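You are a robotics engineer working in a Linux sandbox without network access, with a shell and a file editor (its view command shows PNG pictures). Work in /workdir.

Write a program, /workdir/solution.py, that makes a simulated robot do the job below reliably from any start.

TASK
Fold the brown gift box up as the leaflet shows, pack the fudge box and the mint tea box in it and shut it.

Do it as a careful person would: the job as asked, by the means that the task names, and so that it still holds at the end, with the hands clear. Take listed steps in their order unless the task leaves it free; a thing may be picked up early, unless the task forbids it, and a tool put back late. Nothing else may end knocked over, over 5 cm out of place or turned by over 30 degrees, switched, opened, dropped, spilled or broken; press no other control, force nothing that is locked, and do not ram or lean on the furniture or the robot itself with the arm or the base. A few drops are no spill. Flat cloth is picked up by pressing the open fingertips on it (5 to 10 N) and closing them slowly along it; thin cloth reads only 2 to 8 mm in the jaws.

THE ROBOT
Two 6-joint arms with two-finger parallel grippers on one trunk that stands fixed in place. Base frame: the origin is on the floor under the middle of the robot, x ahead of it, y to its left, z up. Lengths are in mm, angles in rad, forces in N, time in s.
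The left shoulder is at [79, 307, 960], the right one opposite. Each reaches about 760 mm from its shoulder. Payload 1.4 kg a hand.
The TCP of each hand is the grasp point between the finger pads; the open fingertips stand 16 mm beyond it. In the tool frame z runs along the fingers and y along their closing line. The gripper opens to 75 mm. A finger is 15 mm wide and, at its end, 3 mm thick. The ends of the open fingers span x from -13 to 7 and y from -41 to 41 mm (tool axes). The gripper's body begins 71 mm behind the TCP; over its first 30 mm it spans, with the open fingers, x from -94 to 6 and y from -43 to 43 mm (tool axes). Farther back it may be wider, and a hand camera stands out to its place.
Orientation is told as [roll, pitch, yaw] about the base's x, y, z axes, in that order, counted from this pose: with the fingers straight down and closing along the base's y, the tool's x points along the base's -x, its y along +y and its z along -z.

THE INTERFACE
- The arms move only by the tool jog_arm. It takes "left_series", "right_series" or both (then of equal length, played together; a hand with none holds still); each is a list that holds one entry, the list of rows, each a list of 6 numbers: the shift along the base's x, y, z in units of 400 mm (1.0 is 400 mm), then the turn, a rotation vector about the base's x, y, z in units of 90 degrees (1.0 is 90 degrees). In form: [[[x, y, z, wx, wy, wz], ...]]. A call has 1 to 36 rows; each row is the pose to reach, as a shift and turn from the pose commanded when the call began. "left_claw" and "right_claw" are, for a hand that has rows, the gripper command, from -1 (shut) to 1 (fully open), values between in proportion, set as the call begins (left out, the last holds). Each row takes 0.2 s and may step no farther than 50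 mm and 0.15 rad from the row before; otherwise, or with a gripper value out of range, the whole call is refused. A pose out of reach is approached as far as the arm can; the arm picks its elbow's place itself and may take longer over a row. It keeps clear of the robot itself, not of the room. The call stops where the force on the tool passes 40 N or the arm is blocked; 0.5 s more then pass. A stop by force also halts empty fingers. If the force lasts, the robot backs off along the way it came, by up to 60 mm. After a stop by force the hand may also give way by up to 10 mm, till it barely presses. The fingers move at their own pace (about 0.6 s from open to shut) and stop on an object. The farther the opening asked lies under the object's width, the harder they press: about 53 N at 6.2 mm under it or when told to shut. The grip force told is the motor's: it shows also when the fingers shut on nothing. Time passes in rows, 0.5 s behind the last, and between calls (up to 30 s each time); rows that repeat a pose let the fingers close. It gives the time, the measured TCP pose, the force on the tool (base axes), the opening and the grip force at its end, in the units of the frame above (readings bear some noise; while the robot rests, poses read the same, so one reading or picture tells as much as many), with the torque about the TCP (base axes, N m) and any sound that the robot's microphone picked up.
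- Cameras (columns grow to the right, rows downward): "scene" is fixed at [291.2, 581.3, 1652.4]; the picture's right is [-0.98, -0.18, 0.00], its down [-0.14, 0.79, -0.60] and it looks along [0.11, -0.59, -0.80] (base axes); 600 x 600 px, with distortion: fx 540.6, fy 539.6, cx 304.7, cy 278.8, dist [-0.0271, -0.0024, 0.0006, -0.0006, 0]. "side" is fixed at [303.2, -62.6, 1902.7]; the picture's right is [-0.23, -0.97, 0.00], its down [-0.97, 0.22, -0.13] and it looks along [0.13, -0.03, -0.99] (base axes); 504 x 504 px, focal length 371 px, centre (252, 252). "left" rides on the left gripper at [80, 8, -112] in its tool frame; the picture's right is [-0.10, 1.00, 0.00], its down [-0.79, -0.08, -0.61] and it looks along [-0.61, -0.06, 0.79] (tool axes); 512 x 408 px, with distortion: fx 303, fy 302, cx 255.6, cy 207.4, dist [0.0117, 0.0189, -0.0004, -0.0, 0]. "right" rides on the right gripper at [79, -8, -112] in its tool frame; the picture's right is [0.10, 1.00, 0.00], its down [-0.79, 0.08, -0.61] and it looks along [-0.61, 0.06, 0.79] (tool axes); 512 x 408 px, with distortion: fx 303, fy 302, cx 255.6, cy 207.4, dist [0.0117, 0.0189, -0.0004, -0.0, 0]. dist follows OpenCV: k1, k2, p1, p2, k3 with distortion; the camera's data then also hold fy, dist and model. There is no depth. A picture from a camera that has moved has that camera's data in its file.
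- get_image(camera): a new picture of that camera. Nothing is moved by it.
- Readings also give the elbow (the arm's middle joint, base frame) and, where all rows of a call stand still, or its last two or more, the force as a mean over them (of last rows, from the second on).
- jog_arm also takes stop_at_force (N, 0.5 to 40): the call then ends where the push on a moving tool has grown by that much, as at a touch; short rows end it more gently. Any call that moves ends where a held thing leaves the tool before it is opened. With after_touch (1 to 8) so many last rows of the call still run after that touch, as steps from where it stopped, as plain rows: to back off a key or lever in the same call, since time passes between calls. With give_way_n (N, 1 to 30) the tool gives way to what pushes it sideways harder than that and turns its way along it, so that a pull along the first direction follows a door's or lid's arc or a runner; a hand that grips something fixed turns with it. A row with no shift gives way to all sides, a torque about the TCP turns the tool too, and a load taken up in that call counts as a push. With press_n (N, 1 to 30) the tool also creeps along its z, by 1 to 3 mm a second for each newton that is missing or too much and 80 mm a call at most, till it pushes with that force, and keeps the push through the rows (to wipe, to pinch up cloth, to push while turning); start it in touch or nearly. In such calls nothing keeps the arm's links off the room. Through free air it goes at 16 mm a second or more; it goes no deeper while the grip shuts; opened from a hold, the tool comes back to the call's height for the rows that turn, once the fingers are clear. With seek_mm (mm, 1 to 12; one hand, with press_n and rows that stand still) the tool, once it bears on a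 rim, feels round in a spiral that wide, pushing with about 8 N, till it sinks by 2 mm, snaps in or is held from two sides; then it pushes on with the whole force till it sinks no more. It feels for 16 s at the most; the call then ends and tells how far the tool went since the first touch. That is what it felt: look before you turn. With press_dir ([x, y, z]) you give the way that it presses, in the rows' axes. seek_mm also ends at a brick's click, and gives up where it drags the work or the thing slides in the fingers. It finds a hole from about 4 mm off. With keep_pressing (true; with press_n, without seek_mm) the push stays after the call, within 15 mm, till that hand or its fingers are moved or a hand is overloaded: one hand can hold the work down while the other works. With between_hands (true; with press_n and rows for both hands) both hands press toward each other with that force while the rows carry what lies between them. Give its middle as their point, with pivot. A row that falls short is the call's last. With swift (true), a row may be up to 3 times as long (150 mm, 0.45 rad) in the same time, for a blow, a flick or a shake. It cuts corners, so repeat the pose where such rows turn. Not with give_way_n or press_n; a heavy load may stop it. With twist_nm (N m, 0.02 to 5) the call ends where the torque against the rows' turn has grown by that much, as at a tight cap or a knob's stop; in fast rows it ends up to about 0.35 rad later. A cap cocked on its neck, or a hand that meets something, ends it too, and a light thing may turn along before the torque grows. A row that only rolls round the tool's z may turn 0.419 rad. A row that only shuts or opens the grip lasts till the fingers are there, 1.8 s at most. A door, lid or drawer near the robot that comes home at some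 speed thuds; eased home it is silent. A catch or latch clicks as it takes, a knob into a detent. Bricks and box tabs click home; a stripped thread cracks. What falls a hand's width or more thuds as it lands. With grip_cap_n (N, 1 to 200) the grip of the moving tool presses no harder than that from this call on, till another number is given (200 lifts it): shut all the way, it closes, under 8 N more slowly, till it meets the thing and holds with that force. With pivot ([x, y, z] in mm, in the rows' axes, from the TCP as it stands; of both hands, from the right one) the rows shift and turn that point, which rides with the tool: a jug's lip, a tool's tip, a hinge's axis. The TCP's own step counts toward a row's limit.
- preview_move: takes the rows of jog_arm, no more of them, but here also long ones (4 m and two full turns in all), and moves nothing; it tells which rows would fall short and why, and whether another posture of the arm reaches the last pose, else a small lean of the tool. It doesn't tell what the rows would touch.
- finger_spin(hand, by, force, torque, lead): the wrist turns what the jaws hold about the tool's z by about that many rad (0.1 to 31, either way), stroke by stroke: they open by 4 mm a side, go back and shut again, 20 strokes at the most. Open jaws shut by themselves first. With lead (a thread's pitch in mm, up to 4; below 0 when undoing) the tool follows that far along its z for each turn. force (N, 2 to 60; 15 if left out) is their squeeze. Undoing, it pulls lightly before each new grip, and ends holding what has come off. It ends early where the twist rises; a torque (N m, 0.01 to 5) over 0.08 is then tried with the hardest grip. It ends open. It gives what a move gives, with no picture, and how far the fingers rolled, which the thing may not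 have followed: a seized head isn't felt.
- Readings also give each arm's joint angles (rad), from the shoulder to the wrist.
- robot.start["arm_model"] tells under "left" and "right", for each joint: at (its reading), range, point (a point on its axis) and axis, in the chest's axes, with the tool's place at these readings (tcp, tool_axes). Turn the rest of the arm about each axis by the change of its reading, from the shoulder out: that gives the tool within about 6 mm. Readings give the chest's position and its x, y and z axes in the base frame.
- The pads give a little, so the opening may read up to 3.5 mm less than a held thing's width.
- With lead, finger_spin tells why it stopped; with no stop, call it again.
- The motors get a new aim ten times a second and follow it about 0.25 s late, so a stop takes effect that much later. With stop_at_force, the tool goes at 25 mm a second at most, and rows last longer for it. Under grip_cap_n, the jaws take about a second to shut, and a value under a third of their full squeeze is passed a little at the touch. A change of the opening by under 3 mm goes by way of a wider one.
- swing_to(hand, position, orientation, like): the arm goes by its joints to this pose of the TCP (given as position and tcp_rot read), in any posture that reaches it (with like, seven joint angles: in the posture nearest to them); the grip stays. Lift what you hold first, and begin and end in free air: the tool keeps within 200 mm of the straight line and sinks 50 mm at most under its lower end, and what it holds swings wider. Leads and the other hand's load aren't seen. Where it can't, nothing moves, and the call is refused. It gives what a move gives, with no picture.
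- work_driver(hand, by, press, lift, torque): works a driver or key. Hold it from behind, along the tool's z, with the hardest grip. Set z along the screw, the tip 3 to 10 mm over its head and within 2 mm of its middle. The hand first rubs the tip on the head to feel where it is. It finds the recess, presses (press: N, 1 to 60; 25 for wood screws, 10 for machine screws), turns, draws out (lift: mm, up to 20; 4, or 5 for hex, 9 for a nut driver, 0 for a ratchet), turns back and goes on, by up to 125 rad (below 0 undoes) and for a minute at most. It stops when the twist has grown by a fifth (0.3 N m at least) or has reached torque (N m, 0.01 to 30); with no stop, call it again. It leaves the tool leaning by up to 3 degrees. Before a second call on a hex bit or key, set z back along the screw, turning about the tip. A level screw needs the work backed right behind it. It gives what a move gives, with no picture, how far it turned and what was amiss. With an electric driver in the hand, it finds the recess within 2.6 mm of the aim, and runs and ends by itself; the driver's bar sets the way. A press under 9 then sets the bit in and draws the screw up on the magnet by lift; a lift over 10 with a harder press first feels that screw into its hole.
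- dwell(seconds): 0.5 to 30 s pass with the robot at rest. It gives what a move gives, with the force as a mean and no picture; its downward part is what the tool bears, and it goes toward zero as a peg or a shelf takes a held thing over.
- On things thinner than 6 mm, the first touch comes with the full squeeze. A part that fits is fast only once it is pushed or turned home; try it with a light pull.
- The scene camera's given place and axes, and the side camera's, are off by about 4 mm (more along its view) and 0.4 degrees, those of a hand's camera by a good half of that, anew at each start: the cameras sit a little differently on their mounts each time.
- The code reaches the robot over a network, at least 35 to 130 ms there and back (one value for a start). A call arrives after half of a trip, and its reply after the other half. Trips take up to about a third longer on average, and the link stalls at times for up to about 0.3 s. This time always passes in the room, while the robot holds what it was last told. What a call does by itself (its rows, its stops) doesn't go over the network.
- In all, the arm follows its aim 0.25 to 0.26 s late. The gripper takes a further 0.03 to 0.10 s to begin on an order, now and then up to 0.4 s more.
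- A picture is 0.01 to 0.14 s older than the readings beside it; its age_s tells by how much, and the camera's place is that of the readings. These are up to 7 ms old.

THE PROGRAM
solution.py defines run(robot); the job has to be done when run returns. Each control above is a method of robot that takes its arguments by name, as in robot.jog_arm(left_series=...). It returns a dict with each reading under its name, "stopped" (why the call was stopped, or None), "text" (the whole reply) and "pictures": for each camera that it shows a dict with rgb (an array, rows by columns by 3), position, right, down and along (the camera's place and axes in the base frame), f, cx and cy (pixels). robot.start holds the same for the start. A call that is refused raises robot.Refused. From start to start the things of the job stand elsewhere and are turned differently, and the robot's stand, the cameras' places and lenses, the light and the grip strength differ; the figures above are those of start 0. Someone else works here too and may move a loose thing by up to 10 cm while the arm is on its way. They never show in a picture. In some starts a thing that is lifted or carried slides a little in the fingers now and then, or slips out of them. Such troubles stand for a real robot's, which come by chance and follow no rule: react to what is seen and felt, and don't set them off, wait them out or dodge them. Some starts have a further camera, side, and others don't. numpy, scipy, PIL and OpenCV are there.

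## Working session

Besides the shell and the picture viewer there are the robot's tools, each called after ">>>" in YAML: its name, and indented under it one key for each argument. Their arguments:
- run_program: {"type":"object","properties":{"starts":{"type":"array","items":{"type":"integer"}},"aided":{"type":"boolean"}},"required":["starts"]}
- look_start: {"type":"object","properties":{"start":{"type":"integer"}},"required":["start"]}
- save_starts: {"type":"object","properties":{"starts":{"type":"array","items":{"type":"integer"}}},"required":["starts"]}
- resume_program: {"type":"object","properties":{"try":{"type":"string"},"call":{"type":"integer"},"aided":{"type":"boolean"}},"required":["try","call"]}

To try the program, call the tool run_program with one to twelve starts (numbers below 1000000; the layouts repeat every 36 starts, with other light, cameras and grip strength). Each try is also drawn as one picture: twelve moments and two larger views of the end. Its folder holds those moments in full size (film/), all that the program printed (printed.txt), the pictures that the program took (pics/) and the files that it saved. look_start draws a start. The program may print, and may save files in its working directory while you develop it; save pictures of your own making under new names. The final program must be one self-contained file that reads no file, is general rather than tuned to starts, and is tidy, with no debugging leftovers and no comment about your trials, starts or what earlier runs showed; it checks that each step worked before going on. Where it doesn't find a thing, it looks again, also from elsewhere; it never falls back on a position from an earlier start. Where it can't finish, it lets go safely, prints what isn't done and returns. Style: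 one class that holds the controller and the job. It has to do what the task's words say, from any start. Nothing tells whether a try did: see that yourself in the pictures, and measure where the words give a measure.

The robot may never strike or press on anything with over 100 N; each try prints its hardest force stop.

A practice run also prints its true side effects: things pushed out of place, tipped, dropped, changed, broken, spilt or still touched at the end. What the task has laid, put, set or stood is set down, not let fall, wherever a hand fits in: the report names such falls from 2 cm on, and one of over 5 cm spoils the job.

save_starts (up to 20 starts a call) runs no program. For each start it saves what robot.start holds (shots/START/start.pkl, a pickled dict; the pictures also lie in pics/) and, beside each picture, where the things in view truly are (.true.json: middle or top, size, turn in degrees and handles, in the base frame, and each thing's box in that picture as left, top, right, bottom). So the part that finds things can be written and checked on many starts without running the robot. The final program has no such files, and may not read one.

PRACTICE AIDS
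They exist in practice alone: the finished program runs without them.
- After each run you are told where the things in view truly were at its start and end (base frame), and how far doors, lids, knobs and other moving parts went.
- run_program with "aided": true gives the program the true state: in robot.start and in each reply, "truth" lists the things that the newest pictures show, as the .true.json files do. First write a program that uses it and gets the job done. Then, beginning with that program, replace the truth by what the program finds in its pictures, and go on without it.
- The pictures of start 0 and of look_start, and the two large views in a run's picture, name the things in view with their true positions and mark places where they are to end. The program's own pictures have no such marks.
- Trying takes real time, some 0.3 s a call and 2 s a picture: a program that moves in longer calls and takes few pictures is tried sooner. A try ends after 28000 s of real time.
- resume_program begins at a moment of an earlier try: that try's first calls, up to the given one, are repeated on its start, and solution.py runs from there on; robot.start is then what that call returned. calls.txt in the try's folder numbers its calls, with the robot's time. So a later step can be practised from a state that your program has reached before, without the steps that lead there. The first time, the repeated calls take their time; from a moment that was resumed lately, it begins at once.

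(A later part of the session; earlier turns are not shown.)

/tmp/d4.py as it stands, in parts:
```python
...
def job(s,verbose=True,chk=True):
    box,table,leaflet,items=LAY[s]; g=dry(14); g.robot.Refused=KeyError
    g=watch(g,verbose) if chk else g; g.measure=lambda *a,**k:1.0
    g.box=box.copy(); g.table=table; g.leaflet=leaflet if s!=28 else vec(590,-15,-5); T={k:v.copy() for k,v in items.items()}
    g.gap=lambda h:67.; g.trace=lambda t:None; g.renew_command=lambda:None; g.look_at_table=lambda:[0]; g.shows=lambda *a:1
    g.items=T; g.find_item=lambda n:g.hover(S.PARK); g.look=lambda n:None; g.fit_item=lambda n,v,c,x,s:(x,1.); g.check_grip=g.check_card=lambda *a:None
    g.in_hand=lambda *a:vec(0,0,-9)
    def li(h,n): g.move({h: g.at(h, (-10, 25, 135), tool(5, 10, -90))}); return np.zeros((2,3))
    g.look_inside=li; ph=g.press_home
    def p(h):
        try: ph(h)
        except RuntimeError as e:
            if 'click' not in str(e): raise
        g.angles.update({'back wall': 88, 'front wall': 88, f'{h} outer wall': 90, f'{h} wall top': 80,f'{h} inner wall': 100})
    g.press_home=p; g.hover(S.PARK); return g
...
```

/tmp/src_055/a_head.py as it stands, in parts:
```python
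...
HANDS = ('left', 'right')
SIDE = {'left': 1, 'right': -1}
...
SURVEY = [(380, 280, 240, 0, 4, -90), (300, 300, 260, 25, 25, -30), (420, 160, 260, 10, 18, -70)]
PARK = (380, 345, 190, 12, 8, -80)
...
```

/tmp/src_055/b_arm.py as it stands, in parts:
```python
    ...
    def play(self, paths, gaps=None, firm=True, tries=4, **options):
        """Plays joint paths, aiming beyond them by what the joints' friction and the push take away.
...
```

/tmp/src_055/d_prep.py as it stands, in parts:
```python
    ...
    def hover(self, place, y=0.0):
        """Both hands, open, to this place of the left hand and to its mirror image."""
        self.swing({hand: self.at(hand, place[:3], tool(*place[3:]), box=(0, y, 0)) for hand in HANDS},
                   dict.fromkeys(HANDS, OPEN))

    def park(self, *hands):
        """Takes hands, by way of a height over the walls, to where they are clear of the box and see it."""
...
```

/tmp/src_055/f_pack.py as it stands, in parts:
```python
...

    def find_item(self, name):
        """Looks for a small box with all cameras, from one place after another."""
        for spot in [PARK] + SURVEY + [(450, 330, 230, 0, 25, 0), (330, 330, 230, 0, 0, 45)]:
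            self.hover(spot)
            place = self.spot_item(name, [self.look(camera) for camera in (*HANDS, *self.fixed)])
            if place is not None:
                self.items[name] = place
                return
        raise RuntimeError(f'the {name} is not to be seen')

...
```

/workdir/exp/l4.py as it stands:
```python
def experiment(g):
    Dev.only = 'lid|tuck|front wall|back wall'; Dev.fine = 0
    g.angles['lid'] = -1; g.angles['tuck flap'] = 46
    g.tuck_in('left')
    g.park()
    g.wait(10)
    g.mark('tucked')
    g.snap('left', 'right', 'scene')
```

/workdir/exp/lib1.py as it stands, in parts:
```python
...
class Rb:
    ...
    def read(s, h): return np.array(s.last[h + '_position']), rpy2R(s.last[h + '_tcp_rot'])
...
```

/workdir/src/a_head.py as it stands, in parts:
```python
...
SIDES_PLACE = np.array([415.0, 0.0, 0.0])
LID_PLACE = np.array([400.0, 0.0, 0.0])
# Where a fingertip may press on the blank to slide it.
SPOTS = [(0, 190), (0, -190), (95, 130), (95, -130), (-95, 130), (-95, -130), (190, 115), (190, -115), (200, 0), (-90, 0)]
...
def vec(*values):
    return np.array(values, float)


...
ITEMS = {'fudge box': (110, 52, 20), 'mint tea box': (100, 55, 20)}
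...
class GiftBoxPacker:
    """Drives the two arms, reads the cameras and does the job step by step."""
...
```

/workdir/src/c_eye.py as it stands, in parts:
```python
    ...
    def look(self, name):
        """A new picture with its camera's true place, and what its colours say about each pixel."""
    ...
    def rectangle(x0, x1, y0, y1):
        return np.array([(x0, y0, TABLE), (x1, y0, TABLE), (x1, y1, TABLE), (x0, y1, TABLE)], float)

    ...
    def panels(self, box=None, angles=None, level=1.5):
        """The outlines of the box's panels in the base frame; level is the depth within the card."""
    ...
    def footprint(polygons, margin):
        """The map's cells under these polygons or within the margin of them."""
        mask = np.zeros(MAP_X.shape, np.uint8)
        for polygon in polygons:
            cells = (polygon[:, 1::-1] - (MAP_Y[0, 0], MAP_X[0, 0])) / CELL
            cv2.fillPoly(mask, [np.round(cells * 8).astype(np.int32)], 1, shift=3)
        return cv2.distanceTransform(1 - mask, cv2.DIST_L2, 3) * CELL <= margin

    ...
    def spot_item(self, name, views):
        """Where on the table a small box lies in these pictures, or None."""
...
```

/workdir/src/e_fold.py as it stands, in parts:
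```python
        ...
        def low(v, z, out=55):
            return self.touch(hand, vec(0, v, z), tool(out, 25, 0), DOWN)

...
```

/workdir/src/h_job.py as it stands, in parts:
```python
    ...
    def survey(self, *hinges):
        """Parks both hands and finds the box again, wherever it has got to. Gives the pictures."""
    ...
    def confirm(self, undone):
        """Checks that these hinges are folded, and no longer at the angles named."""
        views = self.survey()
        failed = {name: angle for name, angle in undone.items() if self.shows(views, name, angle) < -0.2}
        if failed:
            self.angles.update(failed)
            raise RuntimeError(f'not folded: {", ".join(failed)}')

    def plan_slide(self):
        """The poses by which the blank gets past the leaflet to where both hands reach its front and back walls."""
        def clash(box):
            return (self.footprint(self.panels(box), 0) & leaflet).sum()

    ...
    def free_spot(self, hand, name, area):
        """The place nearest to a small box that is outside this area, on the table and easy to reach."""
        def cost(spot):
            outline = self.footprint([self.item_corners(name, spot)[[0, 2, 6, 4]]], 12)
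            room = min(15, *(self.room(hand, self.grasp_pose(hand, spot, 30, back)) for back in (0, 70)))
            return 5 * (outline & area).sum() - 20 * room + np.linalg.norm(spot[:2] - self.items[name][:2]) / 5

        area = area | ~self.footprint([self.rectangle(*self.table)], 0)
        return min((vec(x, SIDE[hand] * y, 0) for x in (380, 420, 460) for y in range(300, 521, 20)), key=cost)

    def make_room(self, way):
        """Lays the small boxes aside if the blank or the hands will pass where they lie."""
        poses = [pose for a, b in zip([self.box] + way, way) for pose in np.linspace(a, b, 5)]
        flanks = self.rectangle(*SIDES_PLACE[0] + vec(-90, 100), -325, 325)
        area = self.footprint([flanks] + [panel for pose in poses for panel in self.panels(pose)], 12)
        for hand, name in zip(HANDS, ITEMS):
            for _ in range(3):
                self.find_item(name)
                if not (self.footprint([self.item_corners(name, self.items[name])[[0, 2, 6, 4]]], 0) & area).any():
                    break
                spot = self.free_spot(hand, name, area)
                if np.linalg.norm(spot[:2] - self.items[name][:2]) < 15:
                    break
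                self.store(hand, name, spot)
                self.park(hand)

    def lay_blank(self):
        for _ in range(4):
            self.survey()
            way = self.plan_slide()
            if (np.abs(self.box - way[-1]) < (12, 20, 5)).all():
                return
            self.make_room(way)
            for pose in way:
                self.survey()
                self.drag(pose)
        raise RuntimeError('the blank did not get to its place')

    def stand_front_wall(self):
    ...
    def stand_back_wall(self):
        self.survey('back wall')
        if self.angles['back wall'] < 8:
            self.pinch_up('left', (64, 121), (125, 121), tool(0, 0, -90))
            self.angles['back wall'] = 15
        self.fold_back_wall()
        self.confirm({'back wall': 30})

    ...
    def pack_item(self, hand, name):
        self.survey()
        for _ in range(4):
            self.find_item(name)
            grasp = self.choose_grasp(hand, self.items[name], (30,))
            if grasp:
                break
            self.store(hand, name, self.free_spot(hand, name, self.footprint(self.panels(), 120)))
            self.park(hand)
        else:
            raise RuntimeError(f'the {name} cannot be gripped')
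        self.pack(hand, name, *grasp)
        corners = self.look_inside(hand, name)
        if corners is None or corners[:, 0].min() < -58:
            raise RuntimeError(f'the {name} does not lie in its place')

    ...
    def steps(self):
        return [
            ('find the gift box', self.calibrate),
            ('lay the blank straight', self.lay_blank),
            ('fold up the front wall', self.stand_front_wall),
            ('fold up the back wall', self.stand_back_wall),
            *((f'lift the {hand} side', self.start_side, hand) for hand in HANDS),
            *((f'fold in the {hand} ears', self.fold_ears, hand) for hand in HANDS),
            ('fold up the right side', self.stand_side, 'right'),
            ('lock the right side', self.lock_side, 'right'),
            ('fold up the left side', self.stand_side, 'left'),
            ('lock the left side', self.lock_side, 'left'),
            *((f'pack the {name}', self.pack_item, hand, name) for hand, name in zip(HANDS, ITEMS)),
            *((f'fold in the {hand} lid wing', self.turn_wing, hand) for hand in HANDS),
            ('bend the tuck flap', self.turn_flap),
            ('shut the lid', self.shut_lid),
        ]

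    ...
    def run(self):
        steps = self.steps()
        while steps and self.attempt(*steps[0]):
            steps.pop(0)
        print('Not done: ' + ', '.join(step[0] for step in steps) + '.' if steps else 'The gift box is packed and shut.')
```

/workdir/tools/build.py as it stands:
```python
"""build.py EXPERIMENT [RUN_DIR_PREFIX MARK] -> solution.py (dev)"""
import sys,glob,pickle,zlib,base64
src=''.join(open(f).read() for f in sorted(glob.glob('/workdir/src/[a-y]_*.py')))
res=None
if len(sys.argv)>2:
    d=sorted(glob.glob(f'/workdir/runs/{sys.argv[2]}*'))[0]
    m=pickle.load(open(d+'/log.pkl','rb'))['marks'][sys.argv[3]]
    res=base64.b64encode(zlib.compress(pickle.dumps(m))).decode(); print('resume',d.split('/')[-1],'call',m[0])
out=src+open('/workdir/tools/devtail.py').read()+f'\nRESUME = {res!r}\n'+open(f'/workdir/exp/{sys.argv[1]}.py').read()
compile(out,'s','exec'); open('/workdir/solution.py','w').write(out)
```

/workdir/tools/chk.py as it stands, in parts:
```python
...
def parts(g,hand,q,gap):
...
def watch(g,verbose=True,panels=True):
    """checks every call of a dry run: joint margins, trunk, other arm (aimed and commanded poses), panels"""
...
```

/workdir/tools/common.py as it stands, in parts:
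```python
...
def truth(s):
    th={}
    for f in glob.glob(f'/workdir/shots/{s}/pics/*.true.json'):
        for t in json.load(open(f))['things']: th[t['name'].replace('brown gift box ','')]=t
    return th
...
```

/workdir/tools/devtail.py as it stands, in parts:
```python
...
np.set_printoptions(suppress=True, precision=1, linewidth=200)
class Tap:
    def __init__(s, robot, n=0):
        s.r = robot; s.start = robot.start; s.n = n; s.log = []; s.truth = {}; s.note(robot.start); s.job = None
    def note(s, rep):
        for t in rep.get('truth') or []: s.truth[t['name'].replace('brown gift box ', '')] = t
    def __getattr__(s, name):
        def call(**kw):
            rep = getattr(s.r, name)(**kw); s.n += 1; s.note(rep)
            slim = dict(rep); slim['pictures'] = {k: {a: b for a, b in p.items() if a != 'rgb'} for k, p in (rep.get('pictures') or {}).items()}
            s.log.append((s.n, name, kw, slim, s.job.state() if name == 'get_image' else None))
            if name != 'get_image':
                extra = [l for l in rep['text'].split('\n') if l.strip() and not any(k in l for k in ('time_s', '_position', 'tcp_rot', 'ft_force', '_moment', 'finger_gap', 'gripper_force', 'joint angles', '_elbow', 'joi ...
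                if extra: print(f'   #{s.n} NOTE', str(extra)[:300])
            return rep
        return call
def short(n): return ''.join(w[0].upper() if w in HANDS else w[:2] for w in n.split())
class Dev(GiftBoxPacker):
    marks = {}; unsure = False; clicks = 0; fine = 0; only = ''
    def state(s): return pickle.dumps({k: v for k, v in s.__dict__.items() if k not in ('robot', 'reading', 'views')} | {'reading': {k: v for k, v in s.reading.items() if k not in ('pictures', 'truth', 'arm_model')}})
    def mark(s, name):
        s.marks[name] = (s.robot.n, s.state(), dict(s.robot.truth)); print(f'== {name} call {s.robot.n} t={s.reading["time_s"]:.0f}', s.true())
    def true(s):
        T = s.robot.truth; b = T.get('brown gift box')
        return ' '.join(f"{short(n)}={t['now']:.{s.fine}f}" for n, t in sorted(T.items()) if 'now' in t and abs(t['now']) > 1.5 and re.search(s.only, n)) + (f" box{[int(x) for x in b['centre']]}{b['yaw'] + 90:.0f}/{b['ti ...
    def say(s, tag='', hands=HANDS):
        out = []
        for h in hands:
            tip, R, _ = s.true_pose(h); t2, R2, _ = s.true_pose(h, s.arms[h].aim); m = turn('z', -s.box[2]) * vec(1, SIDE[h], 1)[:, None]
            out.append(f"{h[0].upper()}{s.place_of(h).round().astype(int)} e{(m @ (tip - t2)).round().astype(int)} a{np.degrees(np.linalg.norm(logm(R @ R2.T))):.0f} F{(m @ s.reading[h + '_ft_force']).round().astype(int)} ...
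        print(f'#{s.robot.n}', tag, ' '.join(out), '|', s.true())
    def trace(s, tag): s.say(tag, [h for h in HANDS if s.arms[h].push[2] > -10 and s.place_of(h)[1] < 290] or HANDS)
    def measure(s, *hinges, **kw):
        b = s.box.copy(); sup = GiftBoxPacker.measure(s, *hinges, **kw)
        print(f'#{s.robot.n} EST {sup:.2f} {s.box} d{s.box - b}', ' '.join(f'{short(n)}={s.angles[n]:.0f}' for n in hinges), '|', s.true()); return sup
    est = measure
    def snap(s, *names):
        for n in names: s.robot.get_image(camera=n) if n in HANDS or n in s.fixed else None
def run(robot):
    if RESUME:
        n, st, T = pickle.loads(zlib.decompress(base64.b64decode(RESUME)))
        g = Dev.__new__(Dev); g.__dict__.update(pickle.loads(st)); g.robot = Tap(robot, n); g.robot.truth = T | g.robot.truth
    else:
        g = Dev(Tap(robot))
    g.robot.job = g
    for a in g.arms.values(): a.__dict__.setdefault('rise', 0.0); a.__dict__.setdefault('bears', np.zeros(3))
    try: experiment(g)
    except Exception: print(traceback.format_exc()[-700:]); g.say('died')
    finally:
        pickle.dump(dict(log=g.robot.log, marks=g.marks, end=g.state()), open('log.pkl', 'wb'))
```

```bash
cd /workdir && python3 - <<'E'
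new=open('src/d_prep.py').read()
old=open('/tmp/src_055/d_prep.py').read().split("    def calibrate")[0]
open('src/d_prep.py','w').write('\n'+old+new)
E
git init -q . 2>/dev/null; printf 'runs\nshots\npics\nstart0\nv\n__pycache__\n' > .gitignore; git add -A >/dev/null 2>&1; git -c user.name=a -c user.email=a@b commit -qm job 2>&1 | head -2
time python3 /tmp/d4.py 14 2>&1 | cut -c1-170 | tail -90
```

```text
bash: line 236: git: command not found
call 120 roll_side<lock_side : r.f-/Rinwa, r.body/Rinwa, l.f+/Lbaea, l.f-/Lbaea
call 121 roll_side<lock_side : r.f-/Rinwa, r.body/Rinwa, l.f+/Lbaea, l.f-/Lbaea
call 122 roll_side<lock_side : r.f-/Rfrea, l.f+/Lbaea, l.f-/Lbaea
call 123 roll_side<lock_side : r.f-/Rfrea, r.f-/Rbaea, l.f+/Lbaea, l.f-/Lbaea, r.body/Rinwa
call 124 press_home<p : r.body/Rinwa, l.f+/Lbaea, l.f-/Lbaea
call 125 press_home<p : r.body/Rinwa, l.f+/Lbaea, l.f-/Lbaea
call 126 press_home<p : r.body/Rinwa, l.f+/Lbaea, l.f-/Lbaea
call 127 press_home<p : trunk 24 r.cam/cmd, r.body/Rinwa, l.f+/Lbaea, l.f-/Lbaea
call 128 press_home<p : trunk 24 r.cam/cmd, r.f+/Rfrea, r.f+/Rbaea, r.f-/Rfrea, r.f-/Rbaea, r.body/Rinwa, l.f+/Lbaea, l.f-/Lbaea
call 129 press_home<p : trunk 16 r.cam/cmd, r.f+/Rfrea, r.f+/Rbaea, r.f-/Rfrea, r.f-/Rbaea, r.body/Rinwa, l.f+/Lbaea, l.f-/Lbaea
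call 130 press_home<p : trunk 12 r.cam/cmd, r.body/Rinwa, l.f+/Lbaea, l.f-/Lbaea
call 131 press_home<p : trunk 21 r.cam/cmd, r.body/Rinwa, l.f+/Lbaea, l.f-/Lbaea
call 132 grip<press_home : r.f-/Rouwa, r.body/Rinwa
call 133 lift<press_home : r.f-/Rouwa, r.body/Rinwa, l.f+/Lbaea, l.f-/Lbaea
call 134 let_go<lock_side : l.f+/Lfrea, l.f+/Lbaea, l.f-/Lfrea, l.f-/Lbaea
== fold up the left side 334.6
call 140 grip<hold_front_wall : r.f+/frwa, r.f-/frwa
call 141 hold_front_wall<stand_side : r.f+/frwa, r.f-/frwa
call 142 raise_side<stand_side : r.f+/frwa, r.f-/frwa
call 143 feel_table<raise_side : r.f+/frwa, r.f-/frwa
call 144 raise_side<stand_side : r.f+/frwa, r.f-/frwa, l.f+/Linwa, l.f-/Linwa
call 145 raise_side<stand_side : l.f+/Linwa, l.f-/Linwa, r.f+/frwa, r.f-/frwa
call 146 raise_side<stand_side : r.f+/frwa, r.f-/frwa
call 147 raise_side<stand_side : r.f+/frwa, r.f-/frwa
call 148 raise_side<stand_side : r.f+/frwa, r.f-/frwa
call 149 let_go<stand_side : r.f+/frwa, r.f-/frwa
== lock the left side 375.8
call 156 grip<hold_front_wall : r.f+/frwa, r.f-/frwa
call 157 hold_front_wall<lock_side : r.f+/frwa, r.f-/frwa
call 158 roll_side<lock_side : r.f+/frwa, r.f-/frwa
call 159 roll_side<lock_side : r.f+/frwa, r.f-/frwa, l.f-/Linwa, l.f+/Linwa, l.body/Linwa
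call 160 roll_side<lock_side : l.f+/Linwa, l.body/Linwa, r.f+/frwa, r.f-/frwa
call 161 roll_side<lock_side : l.f+/Linwa, l.body/Linwa, r.f+/frwa, r.f-/frwa
call 162 roll_side<lock_side : l.f+/Lfrea, l.f+/Lbaea, r.f+/frwa, r.f-/frwa
call 163 roll_side<lock_side : l.f+/Lfrea, l.f+/Lbaea, r.f+/frwa, r.f-/frwa
call 164 let_go<lock_side : r.f+/frwa, r.f-/frwa
call 168 press_home<p : l.body/Linwa
call 169 press_home<p : l.body/Linwa
call 170 press_home<p : l.body/Linwa
call 171 press_home<p : trunk 27 l.cam/cmd, l.body/Linwa
call 172 press_home<p : trunk 27 l.cam/cmd, l.f+/Lfrea, l.f+/Lbaea, l.f-/Lfrea, l.f-/Lbaea, l.body/Linwa
call 173 press_home<p : trunk 19 l.cam/cmd, l.f+/Lfrea, l.f+/Lbaea, l.f-/Lfrea, l.f-/Lbaea, l.body/Linwa
call 174 press_home<p : trunk 14 l.cam/cmd, l.body/Linwa
call 175 press_home<p : trunk 24 l.cam/cmd, l.body/Linwa
call 176 grip<press_home : l.f+/Louwa, l.body/Linwa
call 177 lift<press_home : l.f+/Louwa, l.body/Linwa
== pack the fudge box 417.5
== pack the mint tea box 467.40000000000003
== fold in the left lid wing 517.9
call 227 grip<hold_front_wall : r.f+/frwa, r.f-/frwa
call 228 hold_front_wall<turn_wing : r.f+/frwa, r.f-/frwa
call 229 let_go<turn_wing : r.f+/frwa, r.f-/frwa
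call 235 grip<hold_lid : r.f+/tufl, r.f-/tufl
call 236 hold_lid<turn_wing : r.f+/tufl, r.f-/tufl
call 237 sweep<fold_wing : r.f+/tufl, r.f-/tufl
call 238 sweep<fold_wing : r.f+/tufl, r.f-/tufl, l.f-/Lliwi
call 239 sweep<fold_wing : r.f+/tufl, r.f-/tufl, l.f+/Lliwi
call 240 sweep<fold_wing : r.f+/tufl, r.f-/tufl
call 241 park<turn_wing : r.f+/tufl, r.f-/tufl
call 242 let_go<turn_wing : r.f+/tufl, r.f-/tufl
== fold in the right lid wing 566.5
call 249 grip<hold_lid : l.f+/tufl, l.f-/tufl
call 250 hold_lid<turn_wing : l.f+/tufl, l.f-/tufl
call 251 sweep<fold_wing : l.f+/tufl, l.f-/tufl
call 252 sweep<fold_wing : l.f+/tufl, l.f-/tufl, r.f+/Rliwi
call 253 sweep<fold_wing : l.f+/tufl, l.f-/tufl, r.f-/Rliwi
call 254 sweep<fold_wing : l.f+/tufl, l.f-/tufl
call 255 park<turn_wing : l.f+/tufl, l.f-/tufl
call 256 let_go<turn_wing : l.f+/tufl, l.f-/tufl
== bend the tuck flap 600.9
call 263 grip<hold_lid : l.f+/tufl, l.f-/tufl
call 264 hold_lid<turn_flap : l.f+/tufl, l.f-/tufl
call 265 bend_flap<turn_flap : l.f+/tufl, l.f-/tufl
call 267 let_go<bend_flap : l.f+/tufl, l.f-/tufl
== shut the lid 625.2
call 273 tuck_in<shut_lid : l.f-/tufl
call 274 tuck_in<shut_lid : l.f-/tufl
call 275 tuck_in<shut_lid : l.f-/tufl
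call 276 tuck_in<shut_lid : l.f+/li, l.f+/tufl, l.f-/tufl
call 277 tuck_in<shut_lid : l.f+/li, l.f+/tufl, l.f-/tufl
call 278 tuck_in<shut_lid : l.f+/li, l.f+/tufl, l.f-/tufl
call 279 tuck_in<shut_lid : l.f+/li, l.f+/tufl
call 280 tuck_in<shut_lid : l.f+/li, l.f+/tufl
call 281 tuck_in<shut_lid : l.f+/li
call 282 tuck_in<shut_lid : l.f+/li
call 284 tuck_in<shut_lid : arms 27 f+/f+/aim, r.f+/li, r.f-/li
call 285 tuck_in<shut_lid : arms 26 f+/f+/aim
call 286 tuck_in<shut_lid : r.f+/li, r.f-/li, r.f+/Rliwi, r.f-/Rliwi
call 287 tuck_in<shut_lid : r.f+/li, r.f+/Rliwi, r.f-/li, r.f-/Rliwi
669.3000000000001
real	2m13.424s
user	2m0.178s
sys	0m13.408s
```

```bash
cd /workdir && rm -f .gitignore && cat > /tmp/d5.py <<'E'
import sys; sys.path.insert(0,'/tmp')
from d4 import *
for s in map(int,sys.argv[1:]):
    g=job(s,chk=False); log=[]
    st,dr,dn=g.store,g.drag,g.draw_near
    def store(h,n,spot): log.append(f'{n[0]}{g.items[n].round().astype(int)}->{spot[:2].astype(int)}'); st(h,n,spot)
    def drag(p): log.append(f'D{p.round().astype(int)}'); dr(p)
    def near(*a): log.append('near'); dn(*a)
    g.store,g.drag,g.draw_near=store,drag,near
    try:
        g.lay_blank(); log.append('|'); g.box=S.SIDES_PLACE.copy(); g.angles.update({k:90 for k in g.angles if 'lid' not in k and k not in('floor','tuck flap')})
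        for h,n in zip(S.HANDS,S.ITEMS): g.pack_item(h,n)
    except RuntimeError as e: import traceback; log.append(f'ERR {e} '+str([f.name for f in traceback.extract_tb(e.__traceback__)][1:]))
    print(s,' '.join(log),flush=True)
E
time (python3 /tmp/d5.py $(seq 0 17) > /tmp/o1 & python3 /tmp/d5.py $(seq 18 35) > /tmp/o2; wait); cat /tmp/o1 /tmp/o2
```

```text
0 f[576 158 -78]->[460 380] D[360  40  23] |
1 f[536 290 -54]->[460 380] D[360  40  23] |
2 f[356 313 -23]->[380 380] m[ 397 -330  -53]->[ 380 -380] D[360  40  23] |
3 m[ 450 -286   29]->[ 460 -380] D[327 103   7] D[355  60  30] |
4 f[559 324 -49]->[460 380] m[ 538 -272  -41]->[ 460 -380] D[360  40  23] |
5 m[ 481 -359   46]->[ 460 -380] D[409   3  -2] D[360  40  23] | f[693 220 -70]->[460 320] near
6 f[459 365  72]->[460 380] m[ 497 -298   76]->[ 460 -380] D[360  40  23] |
7 f[448 362 -26]->[460 380] m[ 463 -243  -78]->[ 460 -380] D[360  40  23] |
8 m[ 451 -321    7]->[ 460 -380] D[360  40  23] |
9 m[ 417 -338  -21]->[ 420 -380] D[360  40  23] |
10 m[ 400 -264  -23]->[ 380 -380] D[360  40  23] |
11 f[417 340  -6]->[420 380] m[ 465 -266  -53]->[ 460 -380] D[360  40  23] |
12 f[377 242 -47]->[380 380] D[360  40  23] |
13 f[472 282  70]->[460 380] D[360  40  23] |
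14 D[360  40  23] | f[209 333  -4]->[380 340] m[ 247 -374  -35]->[ 380 -380]
15 m[ 452 -168  -66]->[ 460 -380] D[355  60  30] |
16 f[410 310 -37]->[420 380] D[360  40  23] |
17 f[323 254 -54]->[380 380] D[360  40  23] | m[ 261 -462  -34]->[ 380 -460]
18 f[584 173 -66]->[460 380] D[360  40  23] |
19 f[620 135  -9]->[460 380] D[360  40  23] |
20 f[450 238 -35]->[460 380] D[360  40  23] |
21 f[410 326 -30]->[420 380] m[ 344 -316   88]->[ 380 -380] D[360  40  23] |
22 f[509 391  36]->[460 420] m[ 273 -235   61]->[ 380 -380] D[360  40  23] |
23 f[680 230 -62]->[460 380] near f[597 286 -62]->[460 380] m[ 552 -319   64]->[ 460 -380] D[360  40  23] |
24 m[ 340 -227  -38]->[ 380 -380] D[360  40  23] |
25 f[382 287  -5]->[380 380] m[ 501 -371   71]->[ 460 -380] D[360  40  23] |
26 m[ 523 -371   75]->[ 460 -380] D[360  40  23] |
27 f[286 289  69]->[380 380] D[367  -4   0] D[360  40  23] |
28 D[290 110 -85] D[290 110 -46] D[290 110  -8] D[290 110  30] D[355  60  30] | m[ 250 -340  -45]->[ 380 -340]
29 f[542 251  32]->[460 380] D[360  40  23] |
30 f[542 283 -53]->[460 380] m[ 316 -291   -8]->[ 380 -380] D[360  40  23] |
31 f[362 352  20]->[380 380] m[ 338 -282  -31]->[ 380 -380] D[360  40  23] |
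32 m[ 296 -254    6]->[ 380 -380] D[360  40  23] | f[636 338  76]->[460 340] near
33 f[557 383  75]->[460 380] m[ 454 -134   13]->[ 460 -380] D[360  40  23] |
34 f[284 217  22]->[380 380] D[360  40  23] |
35 f[534 337  31]->[460 380] m[ 523 -332   58]->[ 460 -380] D[360  40  23] |
real	0m59.508s
user	1m51.455s
sys	0m0.219s
```

```bash
cd /workdir && python3 - <<'E'
def sub(f,a,b):
    s=open(f).read(); assert s.count(a)==1,(f,a,s.count(a)); open(f,'w').write(s.replace(a,b))
sub('src/f_pack.py','''    def find_item(self, name):
        """Looks for a small box with all cameras, from one place after another."""
        for spot in [PARK] + SURVEY + [(450, 330, 230, 0, 25, 0), (330, 330, 230, 0, 0, 45)]:
            self.hover(spot)
            place = self.spot_item(name, [self.look(camera) for camera in (*HANDS, *self.fixed)])
            if place is not None:
                self.items[name] = place
                return
''','''    def find_item(self, name, views):
        """Looks for a small box in these pictures, and then with all cameras from one place after another."""
        for spot in [None] + SURVEY + [(450, 330, 230, 0, 25, 0), (330, 330, 230, 0, 0, 45)]:
            if spot:
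                self.hover(spot)
                views = [self.look(camera) for camera in (*HANDS, *self.fixed)]
            place = self.spot_item(name, views)
            if place is not None:
                self.items[name] = place
                if spot:
                    self.hover(PARK, self.box[1])
                return
''')
f='src/h_job.py'
sub(f,'def make_room(self, way):','def make_room(self, way, views):')
sub(f,'''                self.find_item(name)
                if not (self''','''                self.find_item(name, views)
                if not (self''')
sub(f,'''                self.store(hand, name, spot)
                self.park(hand)
''','''                self.store(hand, name, spot)
                views = self.survey()
''')
sub(f,'''            self.survey()
            way = self.plan_slide()
            if (np.abs(self.box - way[-1]) < (12, 20, 5)).all():
                return
            self.make_room(way)
            for pose in way:
                self.survey()
                self.drag(pose)
''','''            views = self.survey()
            way = self.plan_slide()
            self.make_room(way, views)
            if (np.abs(self.box - way[-1]) < (12, 20, 5)).all():
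                return
            self.drag(way[0])
            for pose in way[1:]:
                self.survey()
                self.drag(pose)
''')
sub(f,'''        self.survey()
        for _ in range(4):
            self.find_item(name)
''','''        for _ in range(4):
            self.find_item(name, self.survey())
''')
sub(f,'''self.footprint(self.panels(), 120)))
            self.park(hand)
''','''self.footprint(self.panels(), 120)))
''')
sub(f,'''            ('lay the blank straight', self.lay_blank),
''','''            ('lay the blank in reach', self.lay_blank),
''')
sub('/tmp/d4.py','g.find_item=lambda n:g.hover(S.PARK)','g.find_item=lambda n,v:None')
E
cat > /tmp/d6.py <<'E'
import sys; sys.path.insert(0,'/tmp')
from d4 import *
g=job(14,chk=False); play=g.play; gaps={h:75 for h in S.HANDS}; low={}; cur=['']
def p2(paths,gp=None,**o):
    gaps.update(gp or {})
    for h,path in paths.items():
        for q,_ in path[::3]+path[-1:]:
            for n,(X,r) in parts(g,h,q,gaps[h]).items():
                X=X[X[:,2]-r<740+27]
                if len(X): low.setdefault((cur[0],h),[]).append(X[np.argsort(-X[:,1]*S.SIDE[h])[0]]+(0,r*S.SIDE[h],0))
    play(paths,gp,**o)
g.play=p2
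for st in g.steps()[1:12]:
    cur[0]=st[0]; st[1](*st[2:])
for (k,h),v in low.items():
    v=np.array(v); far=v[v[:,1]*S.SIDE[h]>270]
    if len(far): print(k,h,far.min(0).round(),far.max(0).round())
E
python3 /tmp/d6.py
cat > /tmp/d7.py <<'E'
import sys; sys.path.insert(0,'/tmp')
from d4 import *
for P in S.FIRST_PLACES[int(sys.argv[1]):int(sys.argv[2])]:
    print(P); g=job(14,chk=False); g=watch(g,True,False); g.box=P.copy(); g.lay_blank=lambda:None
    g.stand_front_wall(); g.stand_back_wall()
E
python3 /tmp/d7.py 0 3 | cut -c1-150
```

```text
fold up the back wall left [311. 280. 765.] [530. 451. 802.]
fold up the right side right [ 373. -368.  751.] [ 431. -270.  767.]
fold up the left side left [373. 270. 751.] [431. 368. 767.]
[360.  40.  23.]
call 27 feel_table<fold_back_wall : table 3 l.f+
[355.  60.  30.]
call 27 feel_table<fold_back_wall : table 3 l.f+
[355.  95.  33.]
call 27 feel_table<fold_back_wall : table 3 l.f+
```

```bash
cd /workdir && cat > /tmp/d6.py <<'E'
import sys; sys.path.insert(0,'/tmp')
from d4 import *
xs=np.arange(250,620,40); 
for P in S.FIRST_PLACES[:2]:
    g=job(14,chk=False); play=g.play; gaps={h:75 for h in S.HANDS}; ys=np.arange(300,540,30); H=np.full((2,len(xs),len(ys)),99.)
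    def p2(paths,gp=None,**o):
        gaps.update(gp or {})
        for h,path in paths.items():
            for q,_ in path[::2]+path[-1:]:
                for n,(X,r) in parts(g,h,q,gaps[h]).items():
                    X=X[X[:,2]-r<740+60][::1 if r else 5]
                    if not len(X): continue
                    d2=np.clip(np.abs(X[:,0,None,None]-xs[:,None])-20,0,None)**2+np.clip(np.abs(S.SIDE[h]*X[:,1,None,None]-ys)-15,0,None)**2
                    z=np.where(d2<=r*r,X[:,2,None,None]-np.sqrt(np.clip(r*r-d2,0,None))-740,99).min(0); k=S.HANDS.index(h); H[k]=np.minimum(H[k],z)
        play(paths,gp,**o)
    g.play=p2; g.box=P.copy(); g.lay_blank=lambda:None
    for st in g.steps()[2:12]: st[1](*st[2:])
    print(P,'   y',ys)
    for i,x in enumerate(xs): print(x,H[0,i].astype(int),H[1,i].astype(int))
E
python3 /tmp/d6.py
```

```text
[360.  40.  23.]    y [300 330 360 390 420 450 480 510]
250 [54 99 99 99 99 99 99 99] [54 99 99 99 99 99 99 99]
290 [38 12 16 99 99 99 99 99] [38 34 72 99 99 99 99 99]
330 [10 10 15 99 99 99 99 99] [56 50 58 99 99 99 99 99]
370 [10 12 11 55 70 99 99 99] [18 18 11 55 70 99 99 99]
410 [ 8 15 19 31 67 99 99 99] [10 22 15 32 67 99 99 99]
450 [ 6 12 25 32 56 81 99 99] [12 25 28 32 99 99 99 99]
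490 [ 6  7 24 34 32 40 99 99] [45 45 39 99 99 99 99 99]
530 [99 50 39 28 26 32 99 99] [99 99 99 99 99 99 99 99]
570 [99 56 44 35 33 40 99 99] [99 99 99 99 99 99 99 99]
610 [99 99 99 99 99 99 99 99] [99 99 99 99 99 99 99 99]
[355.  60.  30.]    y [300 330 360 390 420 450 480 510]
250 [54 12 12 99 99 99 99 99] [54 99 99 99 99 99 99 99]
290 [15 10 10 99 99 99 99 99] [38 34 72 99 99 99 99 99]
330 [11 11 21 99 99 99 99 99] [56 50 58 99 99 99 99 99]
370 [ 2  8 12 30 66 99 99 99] [18 18 11 55 70 99 99 99]
410 [ 3  6 10 25 51 51 62 99] [10 22 15 32 67 99 99 99]
450 [11  7  6 22 34 29 31 99] [12 25 28 32 99 99 99 99]
490 [22 27 39 43 32 27 30 99] [45 45 39 99 99 99 99 99]
530 [99 99 99 51 50 47 52 99] [99 99 99 99 99 99 99 99]
570 [99 99 99 99 99 99 99 99] [99 99 99 99 99 99 99 99]
610 [99 99 99 99 99 99 99 99] [99 99 99 99 99 99 99 99]
```

```bash
cd /workdir && python3 - <<'E'
def sub(f,a,b):
    s=open(f).read(); assert s.count(a)==1,(f,a,s.count(a)); open(f,'w').write(s.replace(a,b))
f='src/h_job.py'
sub(f,'''        flanks = self.rectangle(*SIDES_PLACE[0] + vec(-90, 100), -325, 325)
        area = self.footprint([flanks] + [panel for pose in poses for panel in self.panels(pose)], 12)
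''','''        area = self.footprint([self.rectangle(*low) for low in LOW_WAYS]
                              + [panel for pose in poses for panel in self.panels(pose)], 12)
''')
sub(f,'for x in (380, 420, 460) for y in range(300, 521, 20))','for x in (380, 420, 460, 500) for y in range(305, 506, 20))')
sub('src/a_head.py','# Where a fingertip may','''# Where the hands come low over the table beside the box: from and to x, from and to y.
LOW_WAYS = [(280, 490, 0, 375), (355, 435, -370, 0), (340, 480, -305, 0)]
# Where a fingertip may''')
s=open('tools/devtail.py').read()
s=s.replace("class Tap:","""import builtins
DEVLOG = []
def print(*a): DEVLOG.append(' '.join(map(str, a)))
class Tap:""").replace("s.r = robot;","s.r = robot; s.Refused = robot.Refused;")
s=s.replace("    est = measure\n","""    est = measure
    def shows(s, views, name, instead):
        v = GiftBoxPacker.shows(s, views, name, instead); t = s.robot.truth.get(name, {}).get('now')
        print(f'#{s.robot.n} SHOWS {name} {v:.2f} true {t}')
        if t is not None and (v < -0.2) != (abs(t - instead) < abs(t - s.angles[name])): SUMMARY.append(f'(shows {short(name)} {v:.2f} true {t:.0f})')
        return v if t is None or not TRUTH_CHECKS else 1.0 if abs(t - instead) > abs(t - s.angles[name]) else -1.0
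    def items_true(s): return ' '.join(f"{n[0]}{[int(x) for x in t['centre']]}{t['yaw']:.0f}/{t['tilt']}" for n in ITEMS for t in [s.robot.truth.get(n)] if t)
    def attempt(s, what, step, *a):
        def logged(*a):
            try: step(*a)
            except Exception as e:
                where = '<'.join([f.name for f in traceback.extract_tb(e.__traceback__) if f.name not in ('logged', 'move', 'play')][::-1][:3])
                SUMMARY.append(f'[{s.index} #{s.robot.n} {where}: {str(e)[:90]}]'); s.say('FAIL ' + where); s.fails += 1
                if s.fails >= MAX_FAILS: raise SystemError('enough')
                raise
        s.index = [st[0] for st in s.steps()].index(what); s.mark(str(s.index)); print('   ', what, s.items_true())
        return GiftBoxPacker.attempt(s, what, logged, *a)
    fails = 0
    def run_from(s, first, last=99):
        for st in s.steps()[first:last]:
            if not s.attempt(*st): return SUMMARY.append('GAVE UP')
        s.mark('end'); SUMMARY.append('DONE')
""")
s=s.replace("def run(robot):","SUMMARY = []; TRUTH_CHECKS = True; MAX_FAILS = 5\ndef run(robot):")
s=s.replace("    except Exception: print(traceback.format_exc()[-700:]); g.say('died')","    except Exception as e: print(traceback.format_exc()[-700:]); g.say('died'); SUMMARY.append('DIED ' + repr(e)[:80])")
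s=s.replace("    finally:\n","    finally:\n        open('dev.txt', 'w').write('\\n'.join(DEVLOG)); builtins.print('\\n'.join(DEVLOG) if VERBOSE else ' '.join(SUMMARY))\n")
s=s.replace("SUMMARY = [];","SUMMARY = []; VERBOSE = False;")
open('tools/devtail.py','w').write(s)
open('exp/all.py','w').write('def experiment(g):\n    g.run_from(0)\n')
E
(python3 /tmp/d5.py 0 3 5 14 15 > /tmp/o1 & python3 /tmp/d5.py 22 23 24 28 33 > /tmp/o2; wait); cat /tmp/o1 /tmp/o2; python3 tools/build.py all
```

```text
0 f[576 158 -78]->[500 425] D[360  40  23] |
3 f[479 410 -79]->[460 425] m[ 450 -286   29]->[ 460 -425] D[327 103   7] D[355  60  30] |
5 m[ 481 -359   46]->[ 500 -425] D[409   3  -2] D[360  40  23] | f[693 220 -70]->[500 325] near
14 D[360  40  23] | f[209 333  -4]->[380 325] m[ 247 -374  -35]->[ 380 -365]
15 m[ 452 -168  -66]->[ 500 -405] D[355  60  30] |
22 f[509 391  36]->[500 425] D[360  40  23] |
23 f[680 230 -62]->[500 425] near f[612 303 -62]->[500 425] D[360  40  23] |
24 f[515 403 -86]->[500 425] m[ 340 -227  -38]->[ 500 -405] D[360  40  23] |
28 D[290 110 -85] D[290 110 -46] D[290 110  -8] D[290 110  30] D[355  60  30] | m[ 250 -340  -45]->[ 380 -345]
33 m[ 454 -134   13]->[ 460 -425] D[360  40  23] |
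```

>>> run_program:
  starts: [0,1,3,5,6,9,14,15,22,23,28,31]
  aided: true

```text
start 0: the program ran to its end; ended at 264 s after 204 calls; force stops 2, the hardest at 40 N; side effects: none; picture: runs/056_start0/film.png
truly, at the start (base frame, mm): brown gift box middle [412.0, -100.0, 741.0], turned -86.0 degrees; fudge box middle [576.0, 158.0, 750.0], turned 102.0 degrees; brown gift box inside top [416.0, -99.0, 743.0], turned -86.0 degrees; mint tea box middle [464.0, -472.0, 750.0], turned 11.0 degrees; brown gift box right inner wall middle [426.0, -306.0, 741.0], turned to 0.0 degrees (shut 90.0, open 0.0); brown gift box left inner wall middle [398.0, 107.0, 741.0], turned to 0.0 degrees (shut 90.0, open 0.0); brown gift box right wall top middle [423.0, -271.0, 741.0], turned to 0.0 degrees (shut 90.0, open 0.0); brown gift box right front ear middle [325.0, -234.0, 741.0], turned to -0.0 degrees (shut 90.0, open 0.0); brown gift box left wall top middle [400.0, 72.0, 741.0], turned to 0.0 degrees (shut 90.0, open 0.0); brown gift box right outer wall middle [421.0, -235.0, 741.0], turned to 0.0 degrees (shut 90.0, open 0.0)
truly, at the end (base frame, mm): brown gift box middle [383.0, 42.0, 742.0], turned -59.0 degrees; fudge box middle [493.0, 415.0, 750.0], turned 179.0 degrees; brown gift box inside top [387.0, 44.0, 743.0], turned -59.0 degrees; mint tea box middle [464.0, -472.0, 750.0], turned 11.0 degrees; brown gift box left lid wing middle [488.0, 238.0, 768.0], turned to 0.0 degrees (shut 90.0, open 0.0); brown gift box left back ear middle [399.0, 201.0, 749.0], turned to 2.5 degrees (shut 90.0, open 0.0); brown gift box left inner wall middle [278.0, 220.0, 742.0], turned to 0.0 degrees (shut 90.0, open 0.0);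 brown gift box right front ear middle [368.0, -116.0, 753.0], turned to 0.1 degrees (shut 90.0, open 0.0); brown gift box left wall top middle [296.0, 190.0, 742.0], turned to -0.3 degrees (shut 90.0, open 0.0); brown gift box right inner wall middle [488.0, -137.0, 742.0], turned to 0.2 degrees (shut 90.0, open 0.0); brown gift box right wall top middle [470.0, -106.0, 742.0], turned to -0.2 degrees (shut 90.0, open 0.0); brown gift box left outer wall middle [314.0, 159.0, 742.0], turned to 0.1 degrees (shut 90.0, open 0.0); brown gift box right outer wall middle [452.0, -75.0, 742.0], turned to 0.1 degrees (shut 90.0, open 0.0); brown gift box lid middle [546.0, 138.0, 768.0], turned to -1.0 degrees (shut 90.0, open 0.0); brown gift box tuck flap middle [623.0, 183.0, 786.0], turned to -0.0 degrees (shut 90.0, open 0.0); brown gift box left front ear middle [238.0, 105.0, 753.0], turned to 0.8 degrees (shut 90.0, open 0.0)
truly, parts that move: brown gift box right inner wall turns from 90 (shut) to 0 (open) degrees: 0 at the start, 0 to 0.3 on the way, 0.2 at the end; brown gift box left inner wall turns from 90 (shut) to 0 (open) degrees: 0 at the start, -0.1 to 0.2 on the way, 0 at the end; brown gift box right wall top turns from 90 (shut) to 0 (open) degrees: 0 at the start, -0.2 to 0.1 on the way, -0.2 at the end; brown gift box right front ear turns from 90 (shut) to 0 (open) degrees: -0 at the start, -0.1 to 0.2 on the way, 0.1 at the end; brown gift box left wall top turns from 90 (shut) to 0 (open) degrees: 0 at the start, -0.3 to 0.6 on the way, -0.3 at the end; brown gift box right outer wall turns from 90 (shut) to 0 (open) degrees: 0 at the start, 0 to 0.4 on the way, 0.1 at the end; brown gift box right back ear turns from 90 (shut) to 0 (open) degrees: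 0 at the start, 0 to 0 on the way, 0 at the end; brown gift box front wall turns from 90 (shut) to 0 (open) degrees: 0 at the start, 0 to 48.5 on the way, 20.9 at the end
[2 #119 fold_front_wall<stand_front_wall: the arms stopped: stopped in row 9 (left hand): the arm was blocked (hand on something out] [2 #155 fold_front_wall<stand_front_wall: the arms stopped: stopped in row 5 (left hand): the force on the tool passed its limit at ] [2 #193 fold_front_wall<stand_front_wall: the arms stopped: stopped in row 9 (left hand): the force on the tool passed its limit at ] GAVE UP

start 1: the program ran to its end; ended at 696 s after 450 calls; force stops 4, the hardest at 40 N; side effects: none; picture: runs/056_start1/film.png
truly, at the start (base frame, mm): brown gift box middle [330.0, -16.0, 741.0], turned -78.0 degrees; fudge box middle [536.0, 290.0, 750.0], turned -54.0 degrees; brown gift box inside top [334.0, -15.0, 743.0], turned -78.0 degrees; mint tea box middle [236.0, -504.0, 750.0], turned 99.0 degrees; brown gift box right inner wall middle [373.0, -218.0, 741.0], turned to 0.0 degrees (shut 90.0, open 0.0); brown gift box right wall top middle [365.0, -184.0, 741.0], turned to 0.0 degrees (shut 90.0, open 0.0); brown gift box right front ear middle [263.0, -161.0, 741.0], turned to -0.0 degrees (shut 90.0, open 0.0); brown gift box right outer wall middle [358.0, -149.0, 741.0], turned to 0.0 degrees (shut 90.0, open 0.0); brown gift box right back ear middle [450.0, -122.0, 741.0], turned to 0.0 degrees (shut 90.0, open 0.0); brown gift box front wall middle [236.0, -36.0, 741.0], turned to 0.0 degrees (shut 90.0, open 0.0); brown gift box back wall middle [424.0, 4.0, 741.0], turned to -0.0 degrees (shut 90.0, open 0.0); brown gift box right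 lid wing middle [542.0, -90.0, 741.0], turned to 0.0 degrees (shut 90.0, open 0.0); brown gift box left inner wall middle [287.0, 187.0, 741.0], turned to 0.0 degrees (shut 90.0, open 0.0); brown gift box left wall top middle [294.0, 153.0, 741.0], turned to 0.0 degrees (shut 90.0, open 0.0); box leaflet middle [639.0, -415.0, 873.0], turned -95.0 degrees; brown gift box lid middle [517.0, 24.0, 741.0], turned to -0.0 degrees (shut 90.0, open 0.0)
truly, at the end (base frame, mm): brown gift box middle [434.0, -19.0, 741.0], turned -95.0 degrees; fudge box middle [500.0, 425.0, 750.0], turned 1.0 degrees; brown gift box inside top [438.0, -20.0, 743.0], turned -95.0 degrees; mint tea box middle [236.0, -504.0, 750.0], turned 99.0 degrees; brown gift box right lid wing middle [489.0, -140.0, 870.0], turned to 0.0 degrees (shut 90.0, open 0.0); brown gift box left inner wall middle [448.0, 140.0, 827.0], turned to 20.5 degrees (shut 90.0, open 0.0); brown gift box right wall top middle [426.0, -119.0, 807.0], turned to 79.9 degrees (shut 90.0, open 0.0); brown gift box right outer wall middle [426.0, -122.0, 774.0], turned to 89.7 degrees (shut 90.0, open 0.0); brown gift box right front ear middle [391.0, -116.0, 773.0], turned to 89.6 degrees (shut 90.0, open 0.0); brown gift box left wall top middle [447.0, 128.0, 794.0], turned to 1.4 degrees (shut 90.0, open 0.0); brown gift box right inner wall middle [426.0, -115.0, 776.0], turned to 99.4 degrees (shut 90.0, open 0.0); brown gift box right back ear middle [461.0, -122.0, 773.0], turned to 89.6 degrees (shut 90.0, open 0.0); box leaflet middle [639.0, -415.0, 873.0], turned -95.0 degrees; brown gift box left lid wing middle [509.0, 91.0, 870.0], turned to -0.6 degrees (shut 90.0, open 0.0); brown gift box left outer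 wall middle [445.0, 105.0, 767.0], turned to 50.0 degrees (shut 90.0, open 0.0); brown gift box left front ear middle [407.0, 82.0, 773.0], turned to 93.1 degrees (shut 90.0, open 0.0)
truly, parts that move: brown gift box right inner wall turns from 90 (shut) to 0 (open) degrees: 0 at the start, 0 to 130.5 on the way, 99.4 at the end; brown gift box right wall top turns from 90 (shut) to 0 (open) degrees: 0 at the start, -0.4 to 80.8 on the way, 79.9 at the end; brown gift box right front ear turns from 90 (shut) to 0 (open) degrees: -0 at the start, -26.6 to 159.4 on the way, 89.6 at the end; brown gift box right outer wall turns from 90 (shut) to 0 (open) degrees: 0 at the start, -0.2 to 90.9 on the way, 89.7 at the end; brown gift box right back ear turns from 90 (shut) to 0 (open) degrees: 0 at the start, -19.3 to 155.1 on the way, 89.6 at the end; brown gift box front wall turns from 90 (shut) to 0 (open) degrees: 0 at the start, 0 to 146 on the way, 90.2 at the end; brown gift box back wall turns from 90 (shut) to 0 (open) degrees: -0 at the start, -0.1 to 144.5 on the way, 89.8 at the end; brown gift box right lid wing turns from 90 (shut) to 0 (open) degrees: 0 at the start, 0 to 0 on the way, 0 at the end
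[2 #117 fold_front_wall<stand_front_wall: the arms stopped: stopped in row 3 (left hand): the force on the tool passed its limit at ] [11 #389 roll_side<lock_side: the arms stopped: stopped in row 13 (left hand): the force on the tool passed its limit at] [11 #414 roll_side<lock_side: the arms stopped: stopped in row 14 (left hand): the force on the tool passed its limit at] [11 #439 roll_side<lock_side: the arms stopped: stopped in row 14 (left hand): the force on the tool passed its limit at] GAVE UP

start 3: the program ran to its end; ended at 60 s after 58 calls; force stops 0; side effects: none; picture: runs/056_start3/film.png
truly, at the start (base frame, mm): brown gift box middle [298.0, 146.0, 741.0], turned -105.0 degrees; fudge box middle [479.0, 410.0, 750.0], turned -79.0 degrees; brown gift box inside top [302.0, 145.0, 743.0], turned -105.0 degrees; mint tea box middle [450.0, -286.0, 750.0], turned 29.0 degrees; brown gift box left inner wall middle [352.0, 346.0, 741.0], turned to 0.0 degrees (shut 90.0, open 0.0); brown gift box left wall top middle [343.0, 312.0, 741.0], turned to 0.0 degrees (shut 90.0, open 0.0); brown gift box left front ear middle [240.0, 295.0, 741.0], turned to -0.0 degrees (shut 90.0, open 0.0); brown gift box left outer wall middle [334.0, 277.0, 741.0], turned to 0.0 degrees (shut 90.0, open 0.0); brown gift box right inner wall middle [244.0, -54.0, 741.0], turned to 0.0 degrees (shut 90.0, open 0.0); box leaflet middle [673.0, -223.0, 873.0], turned -90.0 degrees; brown gift box right wall top middle [253.0, -20.0, 741.0], turned to 0.0 degrees (shut 90.0, open 0.0); brown gift box left back ear middle [424.0, 245.0, 741.0], turned to 0.0 degrees (shut 90.0, open 0.0); brown gift box right back ear middle [356.0, -3.0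, 741.0], turned to 0.0 degrees (shut 90.0, open 0.0)
truly, at the end (base frame, mm): brown gift box middle [298.0, 146.0, 741.0], turned -105.0 degrees; fudge box middle [479.0, 410.0, 750.0], turned -79.0 degrees; brown gift box inside top [302.0, 145.0, 743.0], turned -105.0 degrees; mint tea box middle [450.0, -286.0, 750.0], turned 29.0 degrees; brown gift box left inner wall middle [352.0, 346.0, 741.0], turned to 0.0 degrees (shut 90.0, open 0.0); brown gift box left wall top middle [343.0, 312.0, 741.0], turned to 0.0 degrees (shut 90.0, open 0.0); brown gift box right lid wing middle [454.0, -17.0, 741.0], turned to 0.0 degrees (shut 90.0, open 0.0); brown gift box right back ear middle [356.0, -3.0, 741.0], turned to 0.0 degrees (shut 90.0, open 0.0); brown gift box right inner wall middle [244.0, -54.0, 741.0], turned to 0.0 degrees (shut 90.0, open 0.0); brown gift box left outer wall middle [334.0, 277.0, 741.0], turned to 0.0 degrees (shut 90.0, open 0.0); brown gift box right wall top middle [253.0, -20.0, 741.0], turned to 0.0 degrees (shut 90.0, open 0.0); box leaflet middle [673.0, -223.0, 873.0], turned -90.0 degrees; brown gift box left front ear middle [240.0, 295.0, 741.0], turned to -0.0 degrees (shut 90.0, open 0.0); brown gift box left back ear middle [424.0, 245.0, 741.0], turned to 0.0 degrees (shut 90.0, open 0.0); brown gift box right outer wall middle [263.0, 15.0, 741.0], turned to 0.0 degrees (shut 90.0, open 0.0); brown gift box left lid wing middle [514.0, 208.0, 741.0], turned to 0.0 degrees (shut 90.0, open 0.0)
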